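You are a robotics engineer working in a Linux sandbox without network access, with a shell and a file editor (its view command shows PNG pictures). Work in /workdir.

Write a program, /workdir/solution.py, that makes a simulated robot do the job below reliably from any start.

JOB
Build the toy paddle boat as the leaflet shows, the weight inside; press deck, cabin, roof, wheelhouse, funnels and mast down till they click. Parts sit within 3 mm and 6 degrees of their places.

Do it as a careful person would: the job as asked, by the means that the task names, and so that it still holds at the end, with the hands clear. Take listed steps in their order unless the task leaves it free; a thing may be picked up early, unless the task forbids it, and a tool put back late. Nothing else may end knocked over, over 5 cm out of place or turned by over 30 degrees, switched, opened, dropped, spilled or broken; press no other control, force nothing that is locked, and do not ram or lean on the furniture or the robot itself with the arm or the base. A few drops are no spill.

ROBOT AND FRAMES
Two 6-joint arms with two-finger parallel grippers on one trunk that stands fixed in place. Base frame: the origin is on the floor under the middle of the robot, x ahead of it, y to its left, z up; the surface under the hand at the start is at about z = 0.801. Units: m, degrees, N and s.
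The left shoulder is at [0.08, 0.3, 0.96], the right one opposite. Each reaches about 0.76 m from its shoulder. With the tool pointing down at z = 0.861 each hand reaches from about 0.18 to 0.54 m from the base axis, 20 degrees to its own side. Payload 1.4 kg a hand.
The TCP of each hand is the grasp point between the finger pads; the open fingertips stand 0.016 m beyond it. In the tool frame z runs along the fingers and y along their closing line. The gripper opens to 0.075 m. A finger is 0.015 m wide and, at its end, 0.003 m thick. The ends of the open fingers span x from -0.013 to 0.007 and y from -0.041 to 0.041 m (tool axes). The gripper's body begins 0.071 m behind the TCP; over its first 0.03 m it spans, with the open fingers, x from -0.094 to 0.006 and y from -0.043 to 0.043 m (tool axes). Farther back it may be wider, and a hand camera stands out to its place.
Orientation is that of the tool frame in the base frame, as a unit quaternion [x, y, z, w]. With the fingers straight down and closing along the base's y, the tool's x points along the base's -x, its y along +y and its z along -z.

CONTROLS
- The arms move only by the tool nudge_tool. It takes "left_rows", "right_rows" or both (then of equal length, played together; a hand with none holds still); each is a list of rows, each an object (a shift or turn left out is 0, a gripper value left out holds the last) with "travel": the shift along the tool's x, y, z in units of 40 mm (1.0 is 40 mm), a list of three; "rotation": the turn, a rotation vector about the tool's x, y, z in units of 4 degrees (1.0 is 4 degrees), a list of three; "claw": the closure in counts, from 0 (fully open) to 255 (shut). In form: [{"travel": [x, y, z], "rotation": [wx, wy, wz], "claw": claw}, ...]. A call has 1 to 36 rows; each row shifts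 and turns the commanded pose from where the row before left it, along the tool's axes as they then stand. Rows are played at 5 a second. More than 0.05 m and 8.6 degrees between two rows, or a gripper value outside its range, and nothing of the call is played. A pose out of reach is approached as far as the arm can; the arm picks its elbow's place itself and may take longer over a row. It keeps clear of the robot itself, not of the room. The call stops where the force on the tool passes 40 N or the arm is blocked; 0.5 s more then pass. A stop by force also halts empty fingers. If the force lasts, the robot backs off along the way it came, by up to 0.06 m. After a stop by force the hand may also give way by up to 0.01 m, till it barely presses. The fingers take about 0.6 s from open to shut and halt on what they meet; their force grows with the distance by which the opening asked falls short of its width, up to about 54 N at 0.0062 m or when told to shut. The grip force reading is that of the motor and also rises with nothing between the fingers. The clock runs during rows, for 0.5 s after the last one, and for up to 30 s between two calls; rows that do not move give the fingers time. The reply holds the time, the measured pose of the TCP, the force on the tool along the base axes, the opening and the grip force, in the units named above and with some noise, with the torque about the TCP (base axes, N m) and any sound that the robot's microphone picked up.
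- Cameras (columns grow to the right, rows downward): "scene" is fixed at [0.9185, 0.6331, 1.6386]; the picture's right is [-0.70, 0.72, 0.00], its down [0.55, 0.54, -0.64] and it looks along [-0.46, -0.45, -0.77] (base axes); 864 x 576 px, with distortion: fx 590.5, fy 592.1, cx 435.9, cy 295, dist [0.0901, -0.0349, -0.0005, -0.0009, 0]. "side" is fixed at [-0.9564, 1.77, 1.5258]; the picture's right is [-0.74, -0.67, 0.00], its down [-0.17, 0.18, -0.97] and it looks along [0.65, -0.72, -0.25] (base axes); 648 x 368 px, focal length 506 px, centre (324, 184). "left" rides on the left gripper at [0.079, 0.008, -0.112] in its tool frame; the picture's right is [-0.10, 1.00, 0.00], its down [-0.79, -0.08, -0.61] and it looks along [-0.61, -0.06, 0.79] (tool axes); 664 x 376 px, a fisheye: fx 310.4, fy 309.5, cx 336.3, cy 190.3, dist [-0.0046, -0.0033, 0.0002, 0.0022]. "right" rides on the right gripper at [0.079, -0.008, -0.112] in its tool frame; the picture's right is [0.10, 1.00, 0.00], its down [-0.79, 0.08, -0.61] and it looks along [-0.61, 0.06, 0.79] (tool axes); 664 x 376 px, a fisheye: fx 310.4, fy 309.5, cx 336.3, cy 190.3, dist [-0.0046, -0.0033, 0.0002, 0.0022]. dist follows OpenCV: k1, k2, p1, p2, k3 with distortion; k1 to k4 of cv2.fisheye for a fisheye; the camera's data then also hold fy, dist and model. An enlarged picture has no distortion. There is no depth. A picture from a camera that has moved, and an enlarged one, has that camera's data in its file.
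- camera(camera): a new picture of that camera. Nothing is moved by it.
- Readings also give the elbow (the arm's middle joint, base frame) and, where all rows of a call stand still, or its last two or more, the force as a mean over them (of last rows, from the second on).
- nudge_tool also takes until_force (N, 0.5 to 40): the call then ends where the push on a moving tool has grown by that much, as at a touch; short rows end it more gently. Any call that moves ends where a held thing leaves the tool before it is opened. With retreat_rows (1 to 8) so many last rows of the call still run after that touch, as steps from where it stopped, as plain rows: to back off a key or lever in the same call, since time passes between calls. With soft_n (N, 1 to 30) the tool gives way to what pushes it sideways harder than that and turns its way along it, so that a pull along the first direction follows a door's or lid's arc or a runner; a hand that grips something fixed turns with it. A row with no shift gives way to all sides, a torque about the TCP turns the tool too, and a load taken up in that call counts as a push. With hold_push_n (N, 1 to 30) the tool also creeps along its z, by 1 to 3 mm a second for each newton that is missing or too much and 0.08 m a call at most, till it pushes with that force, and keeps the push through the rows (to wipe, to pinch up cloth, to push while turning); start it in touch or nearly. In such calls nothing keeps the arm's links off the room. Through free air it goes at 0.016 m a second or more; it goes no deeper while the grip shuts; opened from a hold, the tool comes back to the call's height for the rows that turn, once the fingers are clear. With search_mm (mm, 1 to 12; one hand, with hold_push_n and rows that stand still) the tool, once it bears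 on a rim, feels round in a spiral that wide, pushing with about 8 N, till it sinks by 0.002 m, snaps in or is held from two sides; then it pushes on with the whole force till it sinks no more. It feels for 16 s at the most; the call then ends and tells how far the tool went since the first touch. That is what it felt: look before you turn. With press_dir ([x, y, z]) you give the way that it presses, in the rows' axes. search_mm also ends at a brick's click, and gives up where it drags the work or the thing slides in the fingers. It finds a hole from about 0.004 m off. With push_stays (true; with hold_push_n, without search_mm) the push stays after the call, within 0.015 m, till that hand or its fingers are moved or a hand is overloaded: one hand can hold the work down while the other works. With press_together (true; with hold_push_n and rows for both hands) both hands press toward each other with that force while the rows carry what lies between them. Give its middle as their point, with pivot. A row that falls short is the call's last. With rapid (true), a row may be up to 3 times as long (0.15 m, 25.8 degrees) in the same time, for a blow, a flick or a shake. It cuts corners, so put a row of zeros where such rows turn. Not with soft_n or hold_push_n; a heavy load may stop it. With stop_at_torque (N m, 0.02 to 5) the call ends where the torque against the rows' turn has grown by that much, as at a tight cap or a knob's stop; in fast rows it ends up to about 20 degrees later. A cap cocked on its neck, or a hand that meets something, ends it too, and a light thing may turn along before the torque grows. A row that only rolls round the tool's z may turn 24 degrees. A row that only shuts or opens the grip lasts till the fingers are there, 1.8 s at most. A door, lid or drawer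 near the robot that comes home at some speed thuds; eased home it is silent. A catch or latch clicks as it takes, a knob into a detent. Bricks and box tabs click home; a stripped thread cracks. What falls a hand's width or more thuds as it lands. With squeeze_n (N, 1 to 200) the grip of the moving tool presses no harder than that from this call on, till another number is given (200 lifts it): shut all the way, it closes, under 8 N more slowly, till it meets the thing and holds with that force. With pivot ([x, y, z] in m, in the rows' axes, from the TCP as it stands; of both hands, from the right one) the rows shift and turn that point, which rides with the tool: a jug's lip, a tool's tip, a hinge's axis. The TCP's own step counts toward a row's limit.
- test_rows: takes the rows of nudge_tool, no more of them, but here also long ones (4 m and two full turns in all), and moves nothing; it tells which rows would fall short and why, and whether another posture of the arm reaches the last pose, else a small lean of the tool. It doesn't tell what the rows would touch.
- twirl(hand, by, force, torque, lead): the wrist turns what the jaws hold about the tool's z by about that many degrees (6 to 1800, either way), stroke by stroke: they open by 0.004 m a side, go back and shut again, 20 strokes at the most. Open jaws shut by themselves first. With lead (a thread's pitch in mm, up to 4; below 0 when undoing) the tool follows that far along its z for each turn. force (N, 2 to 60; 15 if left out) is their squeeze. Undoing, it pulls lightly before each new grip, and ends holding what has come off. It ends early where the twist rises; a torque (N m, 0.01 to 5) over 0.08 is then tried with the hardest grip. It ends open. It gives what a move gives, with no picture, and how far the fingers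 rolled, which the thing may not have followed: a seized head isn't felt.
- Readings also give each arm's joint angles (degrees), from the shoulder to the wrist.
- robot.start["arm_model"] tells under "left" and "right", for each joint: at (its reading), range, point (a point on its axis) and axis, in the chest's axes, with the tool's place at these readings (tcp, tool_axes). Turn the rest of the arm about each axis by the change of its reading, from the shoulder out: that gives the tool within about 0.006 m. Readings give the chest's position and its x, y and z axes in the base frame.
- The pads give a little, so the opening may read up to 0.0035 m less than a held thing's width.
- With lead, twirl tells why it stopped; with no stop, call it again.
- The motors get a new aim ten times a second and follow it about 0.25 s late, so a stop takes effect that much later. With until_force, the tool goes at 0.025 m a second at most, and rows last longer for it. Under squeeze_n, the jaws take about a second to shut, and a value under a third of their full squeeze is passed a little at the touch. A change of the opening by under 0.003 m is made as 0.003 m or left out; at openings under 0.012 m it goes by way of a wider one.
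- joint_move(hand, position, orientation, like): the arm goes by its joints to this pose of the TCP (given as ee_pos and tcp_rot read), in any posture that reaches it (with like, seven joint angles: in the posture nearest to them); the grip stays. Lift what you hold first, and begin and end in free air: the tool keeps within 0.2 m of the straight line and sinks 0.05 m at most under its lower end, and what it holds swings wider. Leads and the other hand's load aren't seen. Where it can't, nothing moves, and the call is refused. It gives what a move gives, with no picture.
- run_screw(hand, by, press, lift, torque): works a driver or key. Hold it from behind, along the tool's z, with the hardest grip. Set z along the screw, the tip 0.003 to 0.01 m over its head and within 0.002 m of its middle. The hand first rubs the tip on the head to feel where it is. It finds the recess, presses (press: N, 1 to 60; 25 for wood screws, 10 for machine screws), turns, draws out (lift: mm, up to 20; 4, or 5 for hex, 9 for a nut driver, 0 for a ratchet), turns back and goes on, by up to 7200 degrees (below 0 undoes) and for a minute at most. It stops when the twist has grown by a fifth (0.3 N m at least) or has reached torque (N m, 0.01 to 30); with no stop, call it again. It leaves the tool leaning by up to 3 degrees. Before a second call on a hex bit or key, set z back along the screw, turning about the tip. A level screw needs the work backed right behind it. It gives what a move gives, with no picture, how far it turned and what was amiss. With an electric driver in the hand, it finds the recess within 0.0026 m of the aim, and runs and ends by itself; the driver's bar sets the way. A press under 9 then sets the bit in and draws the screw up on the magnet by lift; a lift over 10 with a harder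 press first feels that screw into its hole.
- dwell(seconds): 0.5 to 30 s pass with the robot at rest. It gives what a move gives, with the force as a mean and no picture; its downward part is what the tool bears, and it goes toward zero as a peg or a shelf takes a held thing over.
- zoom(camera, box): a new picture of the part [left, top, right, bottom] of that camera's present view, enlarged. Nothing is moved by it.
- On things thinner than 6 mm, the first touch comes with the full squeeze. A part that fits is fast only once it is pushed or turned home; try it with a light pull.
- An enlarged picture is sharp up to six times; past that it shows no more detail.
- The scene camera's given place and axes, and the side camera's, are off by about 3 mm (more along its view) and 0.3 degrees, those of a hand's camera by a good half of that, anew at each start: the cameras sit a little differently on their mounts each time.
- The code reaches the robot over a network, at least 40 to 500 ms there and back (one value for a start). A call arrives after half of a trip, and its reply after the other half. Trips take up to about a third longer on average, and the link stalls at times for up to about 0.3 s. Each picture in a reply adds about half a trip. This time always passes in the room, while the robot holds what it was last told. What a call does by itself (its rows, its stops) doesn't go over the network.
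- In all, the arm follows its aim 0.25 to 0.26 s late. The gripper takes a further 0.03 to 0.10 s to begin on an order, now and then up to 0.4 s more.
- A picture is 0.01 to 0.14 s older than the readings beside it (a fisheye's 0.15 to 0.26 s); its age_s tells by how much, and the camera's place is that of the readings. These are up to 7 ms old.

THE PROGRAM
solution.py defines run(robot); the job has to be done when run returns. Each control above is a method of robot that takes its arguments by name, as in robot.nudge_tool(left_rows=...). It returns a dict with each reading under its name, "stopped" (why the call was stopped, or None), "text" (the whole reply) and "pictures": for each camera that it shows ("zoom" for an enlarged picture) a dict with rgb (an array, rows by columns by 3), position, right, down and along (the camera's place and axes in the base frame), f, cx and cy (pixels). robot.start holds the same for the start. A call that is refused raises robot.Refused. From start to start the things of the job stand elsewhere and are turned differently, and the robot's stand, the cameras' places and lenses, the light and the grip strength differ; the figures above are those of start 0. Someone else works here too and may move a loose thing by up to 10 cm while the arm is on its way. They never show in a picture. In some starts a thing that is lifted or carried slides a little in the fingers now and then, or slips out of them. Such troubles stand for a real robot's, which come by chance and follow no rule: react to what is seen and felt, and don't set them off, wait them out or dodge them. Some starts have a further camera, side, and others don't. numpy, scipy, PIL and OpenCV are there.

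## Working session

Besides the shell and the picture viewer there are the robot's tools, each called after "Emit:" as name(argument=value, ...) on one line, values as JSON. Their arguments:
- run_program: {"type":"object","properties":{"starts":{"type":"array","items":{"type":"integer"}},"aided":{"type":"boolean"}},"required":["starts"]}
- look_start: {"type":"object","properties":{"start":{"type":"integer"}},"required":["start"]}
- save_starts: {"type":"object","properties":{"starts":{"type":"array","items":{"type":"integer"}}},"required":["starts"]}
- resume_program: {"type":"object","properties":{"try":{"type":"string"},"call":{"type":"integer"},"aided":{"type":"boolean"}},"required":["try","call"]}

Start 0 reads:
clock: 0.0
left_ee_pos: [0.399, 0.2987, 0.8837]
left_tcp_rot: [0.003, 1.0, -0.001, 0.003]
left_force: [0.2, 0.0, -0.3]
left_moment: [-0.06, -0.01, 0.04]
left_width: 0.075
left_finger_force: 0.0
left_joint angles: [0.2, 27.0, 0.0, 93.1, 59.6, 89.9, -0.2]
left_elbow: [0.2, 0.2991, 1.1951]
right_ee_pos: [0.3975, -0.3028, 0.8835]
right_tcp_rot: [0.001, 1.0, -0.003, -0.001]
right_force: [0.8, -0.3, -1.2]
right_moment: [-0.03, 0.0, 0.0]
right_width: 0.075
right_finger_force: 0.0
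right_joint angles: [-0.3, 27.1, 0.0, 93.1, 59.9, 90.3, -0.2]
right_elbow: [0.2001, -0.3011, 1.195]
chest position: [-0.0001, 0.0001, 0.96]
chest axes: [[1.0, 0.0, 0.0], [0.0, 1.0, 0.0], [0.0, 0.0, 1.0]]
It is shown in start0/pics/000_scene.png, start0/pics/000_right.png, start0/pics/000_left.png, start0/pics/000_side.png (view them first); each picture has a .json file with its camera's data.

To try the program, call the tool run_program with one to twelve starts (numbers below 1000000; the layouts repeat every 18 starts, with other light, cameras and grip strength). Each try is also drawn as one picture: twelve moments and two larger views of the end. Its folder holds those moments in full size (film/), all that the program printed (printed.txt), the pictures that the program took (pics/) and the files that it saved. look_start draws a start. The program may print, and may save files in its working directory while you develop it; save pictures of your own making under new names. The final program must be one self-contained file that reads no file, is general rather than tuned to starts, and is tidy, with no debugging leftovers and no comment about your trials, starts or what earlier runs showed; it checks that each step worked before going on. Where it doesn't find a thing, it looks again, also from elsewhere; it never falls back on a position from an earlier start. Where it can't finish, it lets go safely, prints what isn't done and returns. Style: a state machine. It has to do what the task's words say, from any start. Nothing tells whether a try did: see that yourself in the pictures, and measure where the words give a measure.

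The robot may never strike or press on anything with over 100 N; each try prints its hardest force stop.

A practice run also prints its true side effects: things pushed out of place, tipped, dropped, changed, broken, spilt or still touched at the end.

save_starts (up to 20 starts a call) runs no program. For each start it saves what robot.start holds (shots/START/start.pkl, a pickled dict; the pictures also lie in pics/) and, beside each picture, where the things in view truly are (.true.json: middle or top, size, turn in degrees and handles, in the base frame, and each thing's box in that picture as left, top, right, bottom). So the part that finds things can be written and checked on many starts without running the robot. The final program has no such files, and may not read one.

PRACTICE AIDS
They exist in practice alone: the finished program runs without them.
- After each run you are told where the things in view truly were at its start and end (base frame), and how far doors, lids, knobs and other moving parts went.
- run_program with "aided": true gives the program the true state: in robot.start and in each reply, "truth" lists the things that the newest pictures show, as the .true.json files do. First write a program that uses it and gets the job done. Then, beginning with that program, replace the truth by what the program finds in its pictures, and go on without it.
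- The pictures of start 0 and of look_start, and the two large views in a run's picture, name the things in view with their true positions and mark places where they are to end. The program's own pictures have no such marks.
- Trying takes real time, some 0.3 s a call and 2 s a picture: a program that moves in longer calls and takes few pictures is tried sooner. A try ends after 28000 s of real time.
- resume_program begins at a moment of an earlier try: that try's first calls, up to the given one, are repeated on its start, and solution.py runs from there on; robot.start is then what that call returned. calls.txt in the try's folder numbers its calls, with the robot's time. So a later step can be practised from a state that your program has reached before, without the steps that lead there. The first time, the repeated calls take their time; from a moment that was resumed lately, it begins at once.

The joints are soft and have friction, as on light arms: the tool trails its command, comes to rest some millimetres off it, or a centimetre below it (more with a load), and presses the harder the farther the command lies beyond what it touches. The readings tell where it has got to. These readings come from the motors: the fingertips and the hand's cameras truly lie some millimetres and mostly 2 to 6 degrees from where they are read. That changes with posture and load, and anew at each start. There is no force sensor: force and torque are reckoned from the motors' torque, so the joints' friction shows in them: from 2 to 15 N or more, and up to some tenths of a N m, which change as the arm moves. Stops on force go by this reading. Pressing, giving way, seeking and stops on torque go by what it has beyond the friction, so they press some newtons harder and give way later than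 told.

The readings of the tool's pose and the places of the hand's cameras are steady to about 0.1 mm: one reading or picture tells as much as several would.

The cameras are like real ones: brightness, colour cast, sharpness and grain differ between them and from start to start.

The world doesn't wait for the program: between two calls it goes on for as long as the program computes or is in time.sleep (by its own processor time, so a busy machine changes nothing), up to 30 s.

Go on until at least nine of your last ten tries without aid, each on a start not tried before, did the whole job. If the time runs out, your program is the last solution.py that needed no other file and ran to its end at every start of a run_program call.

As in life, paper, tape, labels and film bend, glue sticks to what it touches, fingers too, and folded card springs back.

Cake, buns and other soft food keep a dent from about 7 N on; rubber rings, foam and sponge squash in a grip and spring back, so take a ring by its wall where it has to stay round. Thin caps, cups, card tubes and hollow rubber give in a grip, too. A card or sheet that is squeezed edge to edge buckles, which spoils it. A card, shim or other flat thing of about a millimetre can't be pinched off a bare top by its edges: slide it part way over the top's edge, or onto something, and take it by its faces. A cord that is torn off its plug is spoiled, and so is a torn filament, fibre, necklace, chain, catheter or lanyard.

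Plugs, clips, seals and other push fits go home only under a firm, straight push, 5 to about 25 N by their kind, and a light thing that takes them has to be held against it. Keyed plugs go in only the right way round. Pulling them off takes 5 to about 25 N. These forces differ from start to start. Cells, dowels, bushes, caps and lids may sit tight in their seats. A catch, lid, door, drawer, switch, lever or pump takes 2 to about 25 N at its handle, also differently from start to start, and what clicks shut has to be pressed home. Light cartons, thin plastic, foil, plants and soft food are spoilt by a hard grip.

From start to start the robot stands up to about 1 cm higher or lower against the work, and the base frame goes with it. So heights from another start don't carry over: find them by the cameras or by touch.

```bash
cd /workdir && ls -laR . | head -60 && cat start0/pics/*.json
```

```text
.:
total 16
drwxr-xr-x  4 agent agent 4096 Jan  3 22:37 .
drwxr-xr-x 22 root  root  4096 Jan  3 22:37 ..
drwxr-xr-x  2 agent agent 4096 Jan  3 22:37 pics
drwxr-xr-x  3 agent agent 4096 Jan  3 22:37 start0

./pics:
total 8
drwxr-xr-x 2 agent agent 4096 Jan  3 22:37 .
drwxr-xr-x 4 agent agent 4096 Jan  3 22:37 ..

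./start0:
total 12
drwxr-xr-x 3 agent agent 4096 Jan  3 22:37 .
drwxr-xr-x 4 agent agent 4096 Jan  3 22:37 ..
drwxr-xr-x 2 agent agent 4096 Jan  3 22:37 pics

./start0/pics:
total 1732
drwxr-xr-x 2 agent agent   4096 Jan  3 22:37 .
drwxr-xr-x 3 agent agent   4096 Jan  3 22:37 ..
-rw-r--r-- 1 agent agent    276 Jan  1  1970 000_left.json
-rw-r--r-- 1 agent agent 337979 Jan  1  1970 000_left.png
-rw-r--r-- 1 agent agent    277 Jan  1  1970 000_right.json
-rw-r--r-- 1 agent agent 343899 Jan  1  1970 000_right.png
-rw-r--r-- 1 agent agent    276 Jan  1  1970 000_scene.json
-rw-r--r-- 1 agent agent 683583 Jan  1  1970 000_scene.png
-rw-r--r-- 1 agent agent    198 Jan  1  1970 000_side.json
-rw-r--r-- 1 agent agent 379998 Jan  1  1970 000_side.png
{"position": [0.3197, 0.3075, 0.9969], "right": [0.1052, 0.9945, -0.002], "down": [0.7835, -0.0816, 0.6161], "along": [0.6125, -0.0664, -0.7877], "f": 310.4, "cx": 336.3, "cy": 190.3, "fy": 309.5, "dist": [-0.0046, -0.0033, 0.0002, 0.0022], "model": "fisheye", "age_s": 0.238}{"position": [0.3195, -0.3099, 0.9967], "right": [-0.0954, 0.9954, -0.0069], "down": [0.7886, 0.0798, 0.6098], "along": [0.6075, 0.0528, -0.7926], "f": 310.4, "cx": 336.3, "cy": 190.3, "fy": 309.5, "dist": [-0.0046, -0.0033, 0.0002, 0.0022], "model": "fisheye", "age_s": 0.181}{"position": [0.9185, 0.6331, 1.6386], "right": [-0.6987, 0.7154, 0.0], "down": [0.5497, 0.5369, -0.64], "along": [-0.4579, -0.4471, -0.7684], "f": 590.5, "cx": 435.9, "cy": 295.0, "fy": 592.1, "dist": [0.0901, -0.0349, -0.0005, -0.0009, 0], "model": "radial", "age_s": 0.095}{"position": [-0.9564, 1.77, 1.5258], "right": [-0.7426, -0.6697, 0.0], "down": [-0.1666, 0.1848, -0.9686], "along": [0.6487, -0.7192, -0.2488], "f": 505.5, "cx": 324.0, "cy": 184.0, "age_s": 0.124}
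```

View /workdir/start0/pics/000_scene.png

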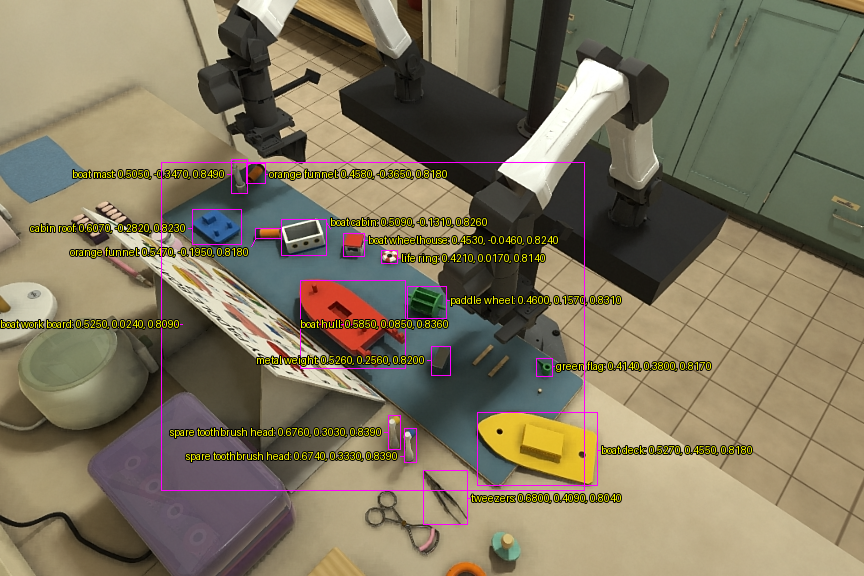

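View /workdir/start0/pics/000_right.png

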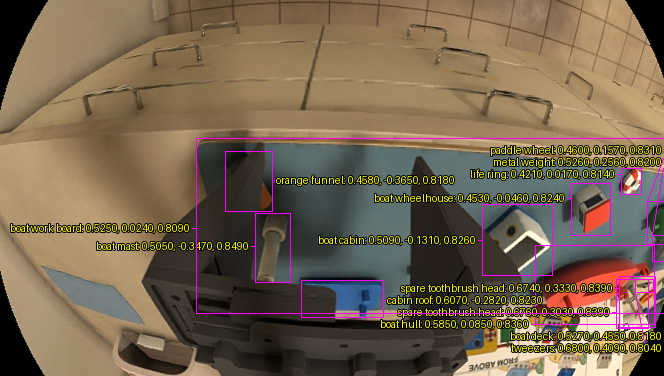

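View /workdir/start0/pics/000_left.png

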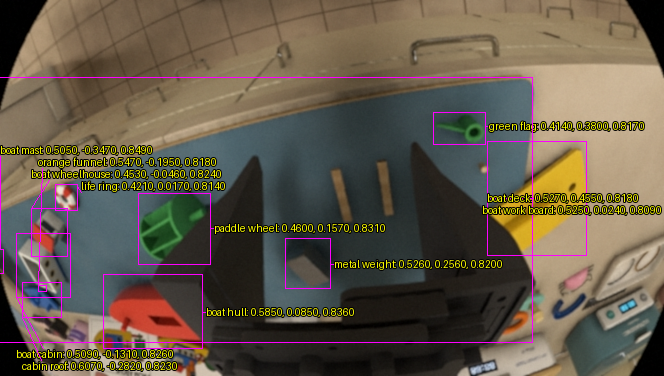

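View /workdir/start0/pics/000_side.png

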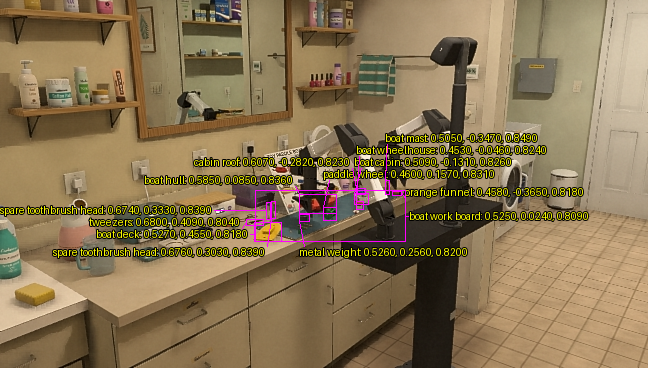

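Emit:
save_starts(starts=[0,1,2,3,4,5,6,7,8,9,10,11,12,13,14,15,16,17])

```text
shots/0: start.pkl, pics/000_scene.true.json, pics/000_right.true.json, pics/000_left.true.json, pics/000_side.true.json
shots/1: start.pkl, pics/000_scene.true.json, pics/000_right.true.json, pics/000_left.true.json, pics/000_side.true.json
shots/2: start.pkl, pics/000_scene.true.json, pics/000_right.true.json, pics/000_left.true.json, pics/000_side.true.json
shots/3: start.pkl, pics/000_scene.true.json, pics/000_right.true.json, pics/000_left.true.json, pics/000_side.true.json
shots/4: start.pkl, pics/000_scene.true.json, pics/000_right.true.json, pics/000_left.true.json, pics/000_side.true.json
shots/5: start.pkl, pics/000_scene.true.json, pics/000_right.true.json, pics/000_left.true.json, pics/000_side.true.json
shots/6: start.pkl, pics/000_scene.true.json, pics/000_right.true.json, pics/000_left.true.json, pics/000_side.true.json
shots/7: start.pkl, pics/000_scene.true.json, pics/000_right.true.json, pics/000_left.true.json, pics/000_side.true.json
shots/8: start.pkl, pics/000_scene.true.json, pics/000_right.true.json, pics/000_left.true.json, pics/000_side.true.json
shots/9: start.pkl, pics/000_scene.true.json, pics/000_right.true.json, pics/000_left.true.json, pics/000_side.true.json
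shots/10: start.pkl, pics/000_scene.true.json, pics/000_right.true.json, pics/000_left.true.json, pics/000_side.true.json
shots/11: start.pkl, pics/000_scene.true.json, pics/000_right.true.json, pics/000_left.true.json, pics/000_side.true.json
shots/12: start.pkl, pics/000_scene.true.json, pics/000_right.true.json, pics/000_left.true.json, pics/000_side.true.json
shots/13: start.pkl, pics/000_scene.true.json, pics/000_right.true.json, pics/000_left.true.json, pics/000_side.true.json
shots/14: start.pkl, pics/000_scene.true.json, pics/000_right.true.json, pics/000_left.true.json, pics/000_side.true.json
shots/15: start.pkl, pics/000_scene.true.json, pics/000_right.true.json, pics/000_left.true.json, pics/000_side.true.json
shots/16: start.pkl, pics/000_scene.true.json, pics/000_right.true.json, pics/000_left.true.json, pics/000_side.true.json
shots/17: start.pkl, pics/000_scene.true.json, pics/000_right.true.json, pics/000_left.true.json, pics/000_side.true.json
```

```bash
cd /workdir && nproc && free -g && python3 -c "import cv2, numpy, scipy, PIL; print(cv2.__version__, numpy.__version__, scipy.__version__, PIL.__version__)"; python3 --version; pip list 2>/dev/null | head -50; which gcc g++ cc
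```

```text
2
               total        used        free      shared  buff/cache   available
Mem:               3           0           3           0           0           3
Swap:              0           0           0
4.12.0 2.3.5 1.16.1 12.3.0
Python 3.13.15which: no gcc in (/usr/local/sbin:/usr/local/bin:/usr/sbin:/usr/bin:/sbin:/bin)
which: no g++ in (/usr/local/sbin:/usr/local/bin:/usr/sbin:/usr/bin:/sbin:/bin)
which: no cc in (/usr/local/sbin:/usr/local/bin:/usr/sbin:/usr/bin:/sbin:/bin)
```

```bash
cd /workdir && ls -la shots/0 shots/0/pics && cat shots/0/pics/000_scene.true.json && python3 -c "
import pickle
d=pickle.load(open('shots/0/start.pkl','rb'))
for k,v in d.items():
    if k=='pictures':
        for c,p in v.items(): print(c,{a:(b if a!='rgb' else b.shape) for a,b in p.items()})
    else: print(k,v)
"
```

```text
shots/0:
total 3640
drwxr-xr-x  3 agent agent    4096 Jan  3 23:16 .
drwxr-xr-x 20 agent agent    4096 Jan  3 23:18 ..
drwxr-xr-x  2 agent agent    4096 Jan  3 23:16 pics
-rw-r--r--  1 agent agent 3711681 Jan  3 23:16 start.pkl

shots/0/pics:
total 1720
drwxr-xr-x 2 agent agent   4096 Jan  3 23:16 .
drwxr-xr-x 3 agent agent   4096 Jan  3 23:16 ..
-rw-r--r-- 1 agent agent    276 Jan  1  1970 000_left.json
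-rw-r--r-- 1 agent agent 329915 Jan  1  1970 000_left.png
-rw-r--r-- 1 agent agent   2676 Jan  1  1970 000_left.true.json
-rw-r--r-- 1 agent agent    277 Jan  1  1970 000_right.json
-rw-r--r-- 1 agent agent 334523 Jan  1  1970 000_right.png
-rw-r--r-- 1 agent agent   2748 Jan  1  1970 000_right.true.json
-rw-r--r-- 1 agent agent    276 Jan  1  1970 000_scene.json
-rw-r--r-- 1 agent agent 678296 Jan  1  1970 000_scene.png
-rw-r--r-- 1 agent agent   2806 Jan  1  1970 000_scene.true.json
-rw-r--r-- 1 agent agent    198 Jan  1  1970 000_side.json
-rw-r--r-- 1 agent agent 371560 Jan  1  1970 000_side.png
-rw-r--r-- 1 agent agent   2719 Jan  1  1970 000_side.true.json
{"time_s": 0.0, "things": [{"name": "boat hull", "centre": [0.585, 0.085, 0.836], "size": [0.22, 0.084, 0.055], "yaw": -88.0, "tilt": 0, "foot_top_z": [0.809, 0.864], "box": [300, 280, 405, 368]}, {"name": "metal weight", "centre": [0.526, 0.256, 0.82], "size": [0.04, 0.02, 0.022], "yaw": 23.0, "tilt": 0, "foot_top_z": [0.809, 0.831], "box": [431, 346, 450, 375]}, {"name": "paddle wheel", "centre": [0.46, 0.157, 0.831], "size": [0.044, 0.074, 0.044], "yaw": 20.0, "tilt": 0, "foot_top_z": [0.809, 0.853], "box": [407, 286, 446, 318]}, {"name": "green flag", "centre": [0.414, 0.38, 0.817], "size": [0.033, 0.013, 0.017], "yaw": -102.0, "tilt": 0, "foot_top_z": [0.809, 0.826], "box": [536, 358, 552, 376]}, {"name": "life ring", "centre": [0.421, 0.017, 0.814], "size": [0.028, 0.028, 0.01], "yaw": -149.0, "tilt": 0, "foot_top_z": [0.809, 0.819], "box": [381, 250, 397, 263]}, {"name": "boat deck", "centre": [0.527, 0.455, 0.818], "size": [0.178, 0.084, 0.019], "yaw": -60.0, "tilt": 5, "foot_top_z": [0.801, 0.836], "box": [477, 412, 597, 485]}, {"name": "boat cabin", "centre": [0.509, -0.131, 0.826], "size": [0.072, 0.048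, 0.034], "yaw": 155.0, "tilt": 0, "foot_top_z": [0.809, 0.843], "box": [281, 219, 326, 255]}, {"name": "cabin roof", "centre": [0.607, -0.282, 0.823], "size": [0.082, 0.056, 0.028], "yaw": -87.0, "tilt": 0, "foot_top_z": [0.809, 0.837], "box": [192, 209, 241, 244]}, {"name": "boat wheelhouse", "centre": [0.453, -0.046, 0.824], "size": [0.033, 0.033, 0.03], "yaw": -53.0, "tilt": 0, "foot_top_z": [0.809, 0.839], "box": [343, 233, 364, 256]}, {"name": "orange funnel", "centre": [0.547, -0.195, 0.818], "size": [0.02, 0.02, 0.044], "yaw": 138.0, "tilt": 88, "foot_top_z": [0.808, 0.829], "box": [255, 228, 281, 238]}, {"name": "orange funnel", "centre": [0.458, -0.365, 0.818], "size": [0.02, 0.02, 0.044], "yaw": 21.0, "tilt": 88, "foot_top_z": [0.808, 0.829], "box": [246, 163, 265, 183]}, {"name": "boat mast", "centre": [0.505, -0.347, 0.849], "size": [0.019, 0.019, 0.081], "yaw": -87.0, "tilt": 0, "foot_top_z": [0.809, 0.89], "box": [231, 159, 247, 193]}, {"name": "spare toothbrush head", "centre": [0.676, 0.303, 0.839], "size": [0.014, 0.014, 0.076], "yaw": -87.0, "tilt": 0, "foot_top_z": [0.801, 0.877], "box": [388, 415, 400, 449]}, {"name": "spare toothbrush head", "centre": [0.674, 0.333, 0.839], "size": [0.014, 0.014, 0.076], "yaw": -87.0, "tilt": 0, "foot_top_z": [0.801, 0.877], "box": [404, 428, 416, 462]}, {"name": "tweezers", "centre": [0.68, 0.409, 0.804], "size": [0.017, 0.091, 0.006], "yaw": -7.0, "tilt": 0, "foot_top_z": [0.801, 0.807], "box": [423, 470, 467, 524]}, {"name": "boat work board", "centre": [0.525, 0.024, 0.809], "size": [0.86, 0.236, 0.017], "yaw": -87.0, "tilt": 0, "foot_top_z": [0.801, 0.818], "box": [161, 162, 584, 490]}]}stopped None
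text clock: 0.0
left_ee_pos: [0.399, 0.2987, 0.8837]
left_tcp_rot: [0.003, 1.0, -0.001, 0.003]
left_force: [0.2, 0.0, -0.3]
left_moment: [-0.06, -0.01, 0.04]
left_width: 0.075
left_finger_force: 0.0
left_joint angles: [0.2, 27.0, 0.0, 93.1, 59.6, 89.9, -0.2]
left_elbow: [0.2, 0.2991, 1.1951]
right_ee_pos: [0.3975, -0.3028, 0.8835]
right_tcp_rot: [0.001, 1.0, -0.003, -0.001]
right_force: [0.8, -0.3, -1.2]
right_moment: [-0.03, 0.0, 0.0]
right_width: 0.075
right_finger_force: 0.0
right_joint angles: [-0.3, 27.1, 0.0, 93.1, 59.9, 90.3, -0.2]
right_elbow: [0.2001, -0.3011, 1.195]
chest position: [-0.0001, 0.0001, 0.96]
chest axes: [[1.0, 0.0, 0.0], [0.0, 1.0, 0.0], [0.0, 0.0, 1.0]]
clock 0.0
left_ee_pos [0.399, 0.2987, 0.8837]
left_tcp_rot [0.003, 1.0, -0.001, 0.003]
left_force [0.2, 0.0, -0.3]
left_moment [-0.06, -0.01, 0.04]
left_width 0.075
left_finger_force 0.0
left_joint angles [0.2, 27.0, 0.0, 93.1, 59.6, 89.9, -0.2]
left_elbow [0.2, 0.2991, 1.1951]
right_ee_pos [0.3975, -0.3028, 0.8835]
right_tcp_rot [0.001, 1.0, -0.003, -0.001]
right_force [0.8, -0.3, -1.2]
right_moment [-0.03, 0.0, 0.0]
right_width 0.075
right_finger_force 0.0
right_joint angles [-0.3, 27.1, 0.0, 93.1, 59.9, 90.3, -0.2]
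right_elbow [0.2001, -0.3011, 1.195]
chest position [-0.0001, 0.0001, 0.96]
chest axes [[1.0, 0.0, 0.0], [0.0, 1.0, 0.0], [0.0, 0.0, 1.0]]
scene {'position': array([0.9185, 0.6331, 1.6386]), 'right': array([-0.6987,  0.7154,  0.    ]), 'down': array([ 0.5497,  0.5369, -0.64  ]), 'along': array([-0.4579, -0.4471, -0.7684]), 'f': 590.5, 'cx': 435.9, 'cy': 295.0, 'fy': 592.1, 'dist': array([ 0.0901, -0.0349, -0.0005, -0.0009,  0.    ]), 'model': 'radial', 'age_s': 0.095, 'rgb': (576, 864, 3)}
right {'position': array([ 0.3195, -0.3099,  0.9967]), 'right': array([-0.0954,  0.9954, -0.0069]), 'down': array([0.7886, 0.0798, 0.6098]), 'along': array([ 0.6075,  0.0528, -0.7926]), 'f': 310.4, 'cx': 336.3, 'cy': 190.3, 'fy': 309.5, 'dist': array([-0.0046, -0.0033,  0.0002,  0.0022]), 'model': 'fisheye', 'age_s': 0.181, 'rgb': (376, 664, 3)}
left {'position': array([0.3197, 0.3075, 0.9969]), 'right': array([ 0.1052,  0.9945, -0.002 ]), 'down': array([ 0.7835, -0.0816,  0.6161]), 'along': array([ 0.6125, -0.0664, -0.7877]), 'f': 310.4, 'cx': 336.3, 'cy': 190.3, 'fy': 309.5, 'dist': array([-0.0046, -0.0033,  0.0002,  0.0022]), 'model': 'fisheye', 'age_s': 0.238, 'rgb': (376, 664, 3)}
side {'position': array([-0.9564,  1.77  ,  1.5258]), 'right': array([-0.7426, -0.6697,  0.    ]), 'down': array([-0.1666,  0.1848, -0.9686]), 'along': array([ 0.6487, -0.7192, -0.2488]), 'f': 505.5, 'cx': 324.0, 'cy': 184.0, 'age_s': 0.124, 'rgb': (368, 648, 3)}
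arm_model {'left': {'at': [0.2, 27.02, 0.0, 93.09, 59.63, 89.89, -0.22], 'range': [[-148.0, 173.0], [-88.0, 118.0], [0.0, 0.0], [2.0, 175.0], [-88.0, 88.0], [2.0, 178.0], [-118.0, 118.0]], 'point': [[0.06, 0.3, -0.0409], [0.08, 0.2999, 0.0], [0.08, 0.2999, 0.0], [0.1999, 0.2995, 0.2352], [0.442, 0.2986, 0.1642], [0.4818, 0.2985, 0.0904], [0.4425, 0.2986, 0.0549]], 'axis': [[0.0, 0.0, -1.0], [0.0035, 1.0, 0.0], [0.0, 0.0, 0.0], [0.0035, 1.0, 0.0], [0.0035, 1.0, 0.0], [1.0, -0.0035, 0.0046], [-0.0046, 0.0019, 1.0]], 'slides': [False, False, False, False, False, False, False], 'tcp': [0.3991, 0.2987, -0.0763], 'tool_axes': [[-1.0, 0.0074, -0.0046], [0.0074, 1.0, -0.0019], [0.0046, -0.0019, -1.0]]}, 'right': {'at': [-0.27, 27.07, 0.0, 93.14, 59.92, 90.34, -0.16], 'range': [[-148.0, 173.0], [-88.0, 118.0], [0.0, 0.0], [2.0, 175.0], [-88.0, 88.0], [2.0, 178.0], [-118.0, 118.0]], 'point': [[0.06, -0.3, -0.0409], [0.08, -0.3001, 0.0], [0.08, -0.3001, 0.0], [0.2001, -0.3006, 0.2351], [0.442, -0.3017, 0.1637], [0.4814, -0.302, 0.0896], [0.4418, -0.302, 0.0544]], 'axis': [[0.0, 0.0, 1.0], [0.0046, 1.0, 0.0], [0.0, 0.0, 0.0], [0.0046, 1.0, 0.0], [0.0046, 1.0, 0.0], [-1.0, 0.0046, 0.0022], [-0.0023, -0.006, -1.0]], 'slides': [False, False, False, False, False, False, False], 'tcp': [0.3975, -0.3027, -0.0765], 'tool_axes': [[-1.0, 0.0018, 0.0022], [0.0018, 1.0, -0.006], [-0.0023, -0.006, -1.0]]}}
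```

```bash
cd /workdir && mkdir -p dev && cat > dev/mont.py <<'EOF'
import sys, cv2, numpy as np
def mont(files, out, cols=2, scale=1.0):
    ims=[cv2.imread(f) if isinstance(f,str) else f for f in files]
    ims=[cv2.resize(i,None,fx=scale,fy=scale,interpolation=cv2.INTER_AREA if scale<1 else cv2.INTER_CUBIC) for i in ims]
    h=max(i.shape[0] for i in ims); w=max(i.shape[1] for i in ims)
    rows=(len(ims)+cols-1)//cols
    M=np.zeros((rows*h,cols*w,3),np.uint8)
    for k,i in enumerate(ims):
        M[k//cols*h:k//cols*h+i.shape[0],k%cols*w:k%cols*w+i.shape[1]]=i
    cv2.imwrite(out,M)
if __name__=='__main__':
    mont(sys.argv[4:],sys.argv[1],int(sys.argv[2]),float(sys.argv[3]))
EOF
mkdir -p v; python3 dev/mont.py v/a.png 2 1 shots/{0,1,2,3,4,5}/pics/000_scene.png; python3 dev/mont.py v/b.png 2 1 shots/{6,7,8,9,10,11}/pics/000_scene.png; python3 dev/mont.py v/c.png 2 1 shots/{12,13,14,15,16,17}/pics/000_scene.png
python3 - <<'EOF'
import json,pickle
for s in range(18):
    d=pickle.load(open(f'/workdir/shots/{s}/start.pkl','rb'))
    p=d['pictures']['scene']
    print('==',s,list(d['pictures']),p['position'],p['along'],p['f'],p['rgb'].shape,d['left_ee_pos'],d['right_ee_pos'],d['chest position'])
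    th=json.load(open(f'/workdir/shots/{s}/pics/000_scene.true.json'))['things']
    if s<5:
      for t in th: print('   ',t['name'],t['centre'],t['size'],t['yaw'],t['tilt'],t['foot_top_z'], {k:v for k,v in t.items() if k not in ('name','centre','size','yaw','tilt','foot_top_z','box')})
EOF
```

```text
== 0 ['scene', 'right', 'left', 'side'] [0.9185 0.6331 1.6386] [-0.4579 -0.4471 -0.7684] 590.5 (576, 864, 3) [0.399, 0.2987, 0.8837] [0.3975, -0.3028, 0.8835] [-0.0001, 0.0001, 0.96]
    boat hull [0.585, 0.085, 0.836] [0.22, 0.084, 0.055] -88.0 0 [0.809, 0.864] {}
    metal weight [0.526, 0.256, 0.82] [0.04, 0.02, 0.022] 23.0 0 [0.809, 0.831] {}
    paddle wheel [0.46, 0.157, 0.831] [0.044, 0.074, 0.044] 20.0 0 [0.809, 0.853] {}
    green flag [0.414, 0.38, 0.817] [0.033, 0.013, 0.017] -102.0 0 [0.809, 0.826] {}
    life ring [0.421, 0.017, 0.814] [0.028, 0.028, 0.01] -149.0 0 [0.809, 0.819] {}
    boat deck [0.527, 0.455, 0.818] [0.178, 0.084, 0.019] -60.0 5 [0.801, 0.836] {}
    boat cabin [0.509, -0.131, 0.826] [0.072, 0.048, 0.034] 155.0 0 [0.809, 0.843] {}
    cabin roof [0.607, -0.282, 0.823] [0.082, 0.056, 0.028] -87.0 0 [0.809, 0.837] {}
    boat wheelhouse [0.453, -0.046, 0.824] [0.033, 0.033, 0.03] -53.0 0 [0.809, 0.839] {}
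    orange funnel [0.547, -0.195, 0.818] [0.02, 0.02, 0.044] 138.0 88 [0.808, 0.829] {}
    orange funnel [0.458, -0.365, 0.818] [0.02, 0.02, 0.044] 21.0 88 [0.808, 0.829] {}
    boat mast [0.505, -0.347, 0.849] [0.019, 0.019, 0.081] -87.0 0 [0.809, 0.89] {}
    spare toothbrush head [0.676, 0.303, 0.839] [0.014, 0.014, 0.076] -87.0 0 [0.801, 0.877] {}
    spare toothbrush head [0.674, 0.333, 0.839] [0.014, 0.014, 0.076] -87.0 0 [0.801, 0.877] {}
    tweezers [0.68, 0.409, 0.804] [0.017, 0.091, 0.006] -7.0 0 [0.801, 0.807] {}
    boat work board [0.525, 0.024, 0.809] [0.86, 0.236, 0.017] -87.0 0 [0.801, 0.818] {}
== 1 ['scene', 'right', 'left', 'side'] [ 0.8552 -0.3874  1.816 ] [-0.3903  0.31   -0.8669] 739.7 (576, 864, 3) [0.3992, 0.3027, 0.8837] [0.3981, -0.3023, 0.8832] [-0.0, -0.0, 0.9598]
    boat hull [0.462, -0.049, 0.841] [0.22, 0.084, 0.055] -96.0 0 [0.814, 0.869] {}
    metal weight [0.531, -0.082, 0.825] [0.04, 0.02, 0.022] 88.0 0 [0.814, 0.836] {}
    paddle wheel [0.461, 0.172, 0.836] [0.044, 0.074, 0.044] -128.0 0 [0.814, 0.858] {}
    green flag [0.618, 0.191, 0.814] [0.033, 0.013, 0.017] 3.0 31 [0.798, 0.831] {}
    life ring [0.377, -0.124, 0.819] [0.028, 0.028, 0.01] 31.0 0 [0.814, 0.824] {}
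    boat deck [0.516, 0.384, 0.822] [0.178, 0.084, 0.019] 126.0 6 [0.803, 0.842] {}
    boat cabin [0.498, -0.216, 0.831] [0.072, 0.048, 0.034] 22.0 0 [0.814, 0.848] {}
    cabin roof [0.353, -0.485, 0.825] [0.082, 0.056, 0.028] 177.0 17 [0.802, 0.847] {}
    boat wheelhouse [0.365, -0.32, 0.829] [0.033, 0.033, 0.03] -117.0 0 [0.814, 0.844] {}
    orange funnel [0.431, -0.373, 0.823] [0.02, 0.02, 0.044] 76.0 88 [0.812, 0.834] {}
    orange funnel [0.563, -0.381, 0.815] [0.02, 0.02, 0.044] -14.0 88 [0.804, 0.826] {}
    boat mast [0.377, -0.414, 0.854] [0.019, 0.019, 0.081] -96.0 0 [0.814, 0.895] {}Traceback (most recent call last):
  File "<stdin>", line 8, in <module>
KeyError: 'size'
```

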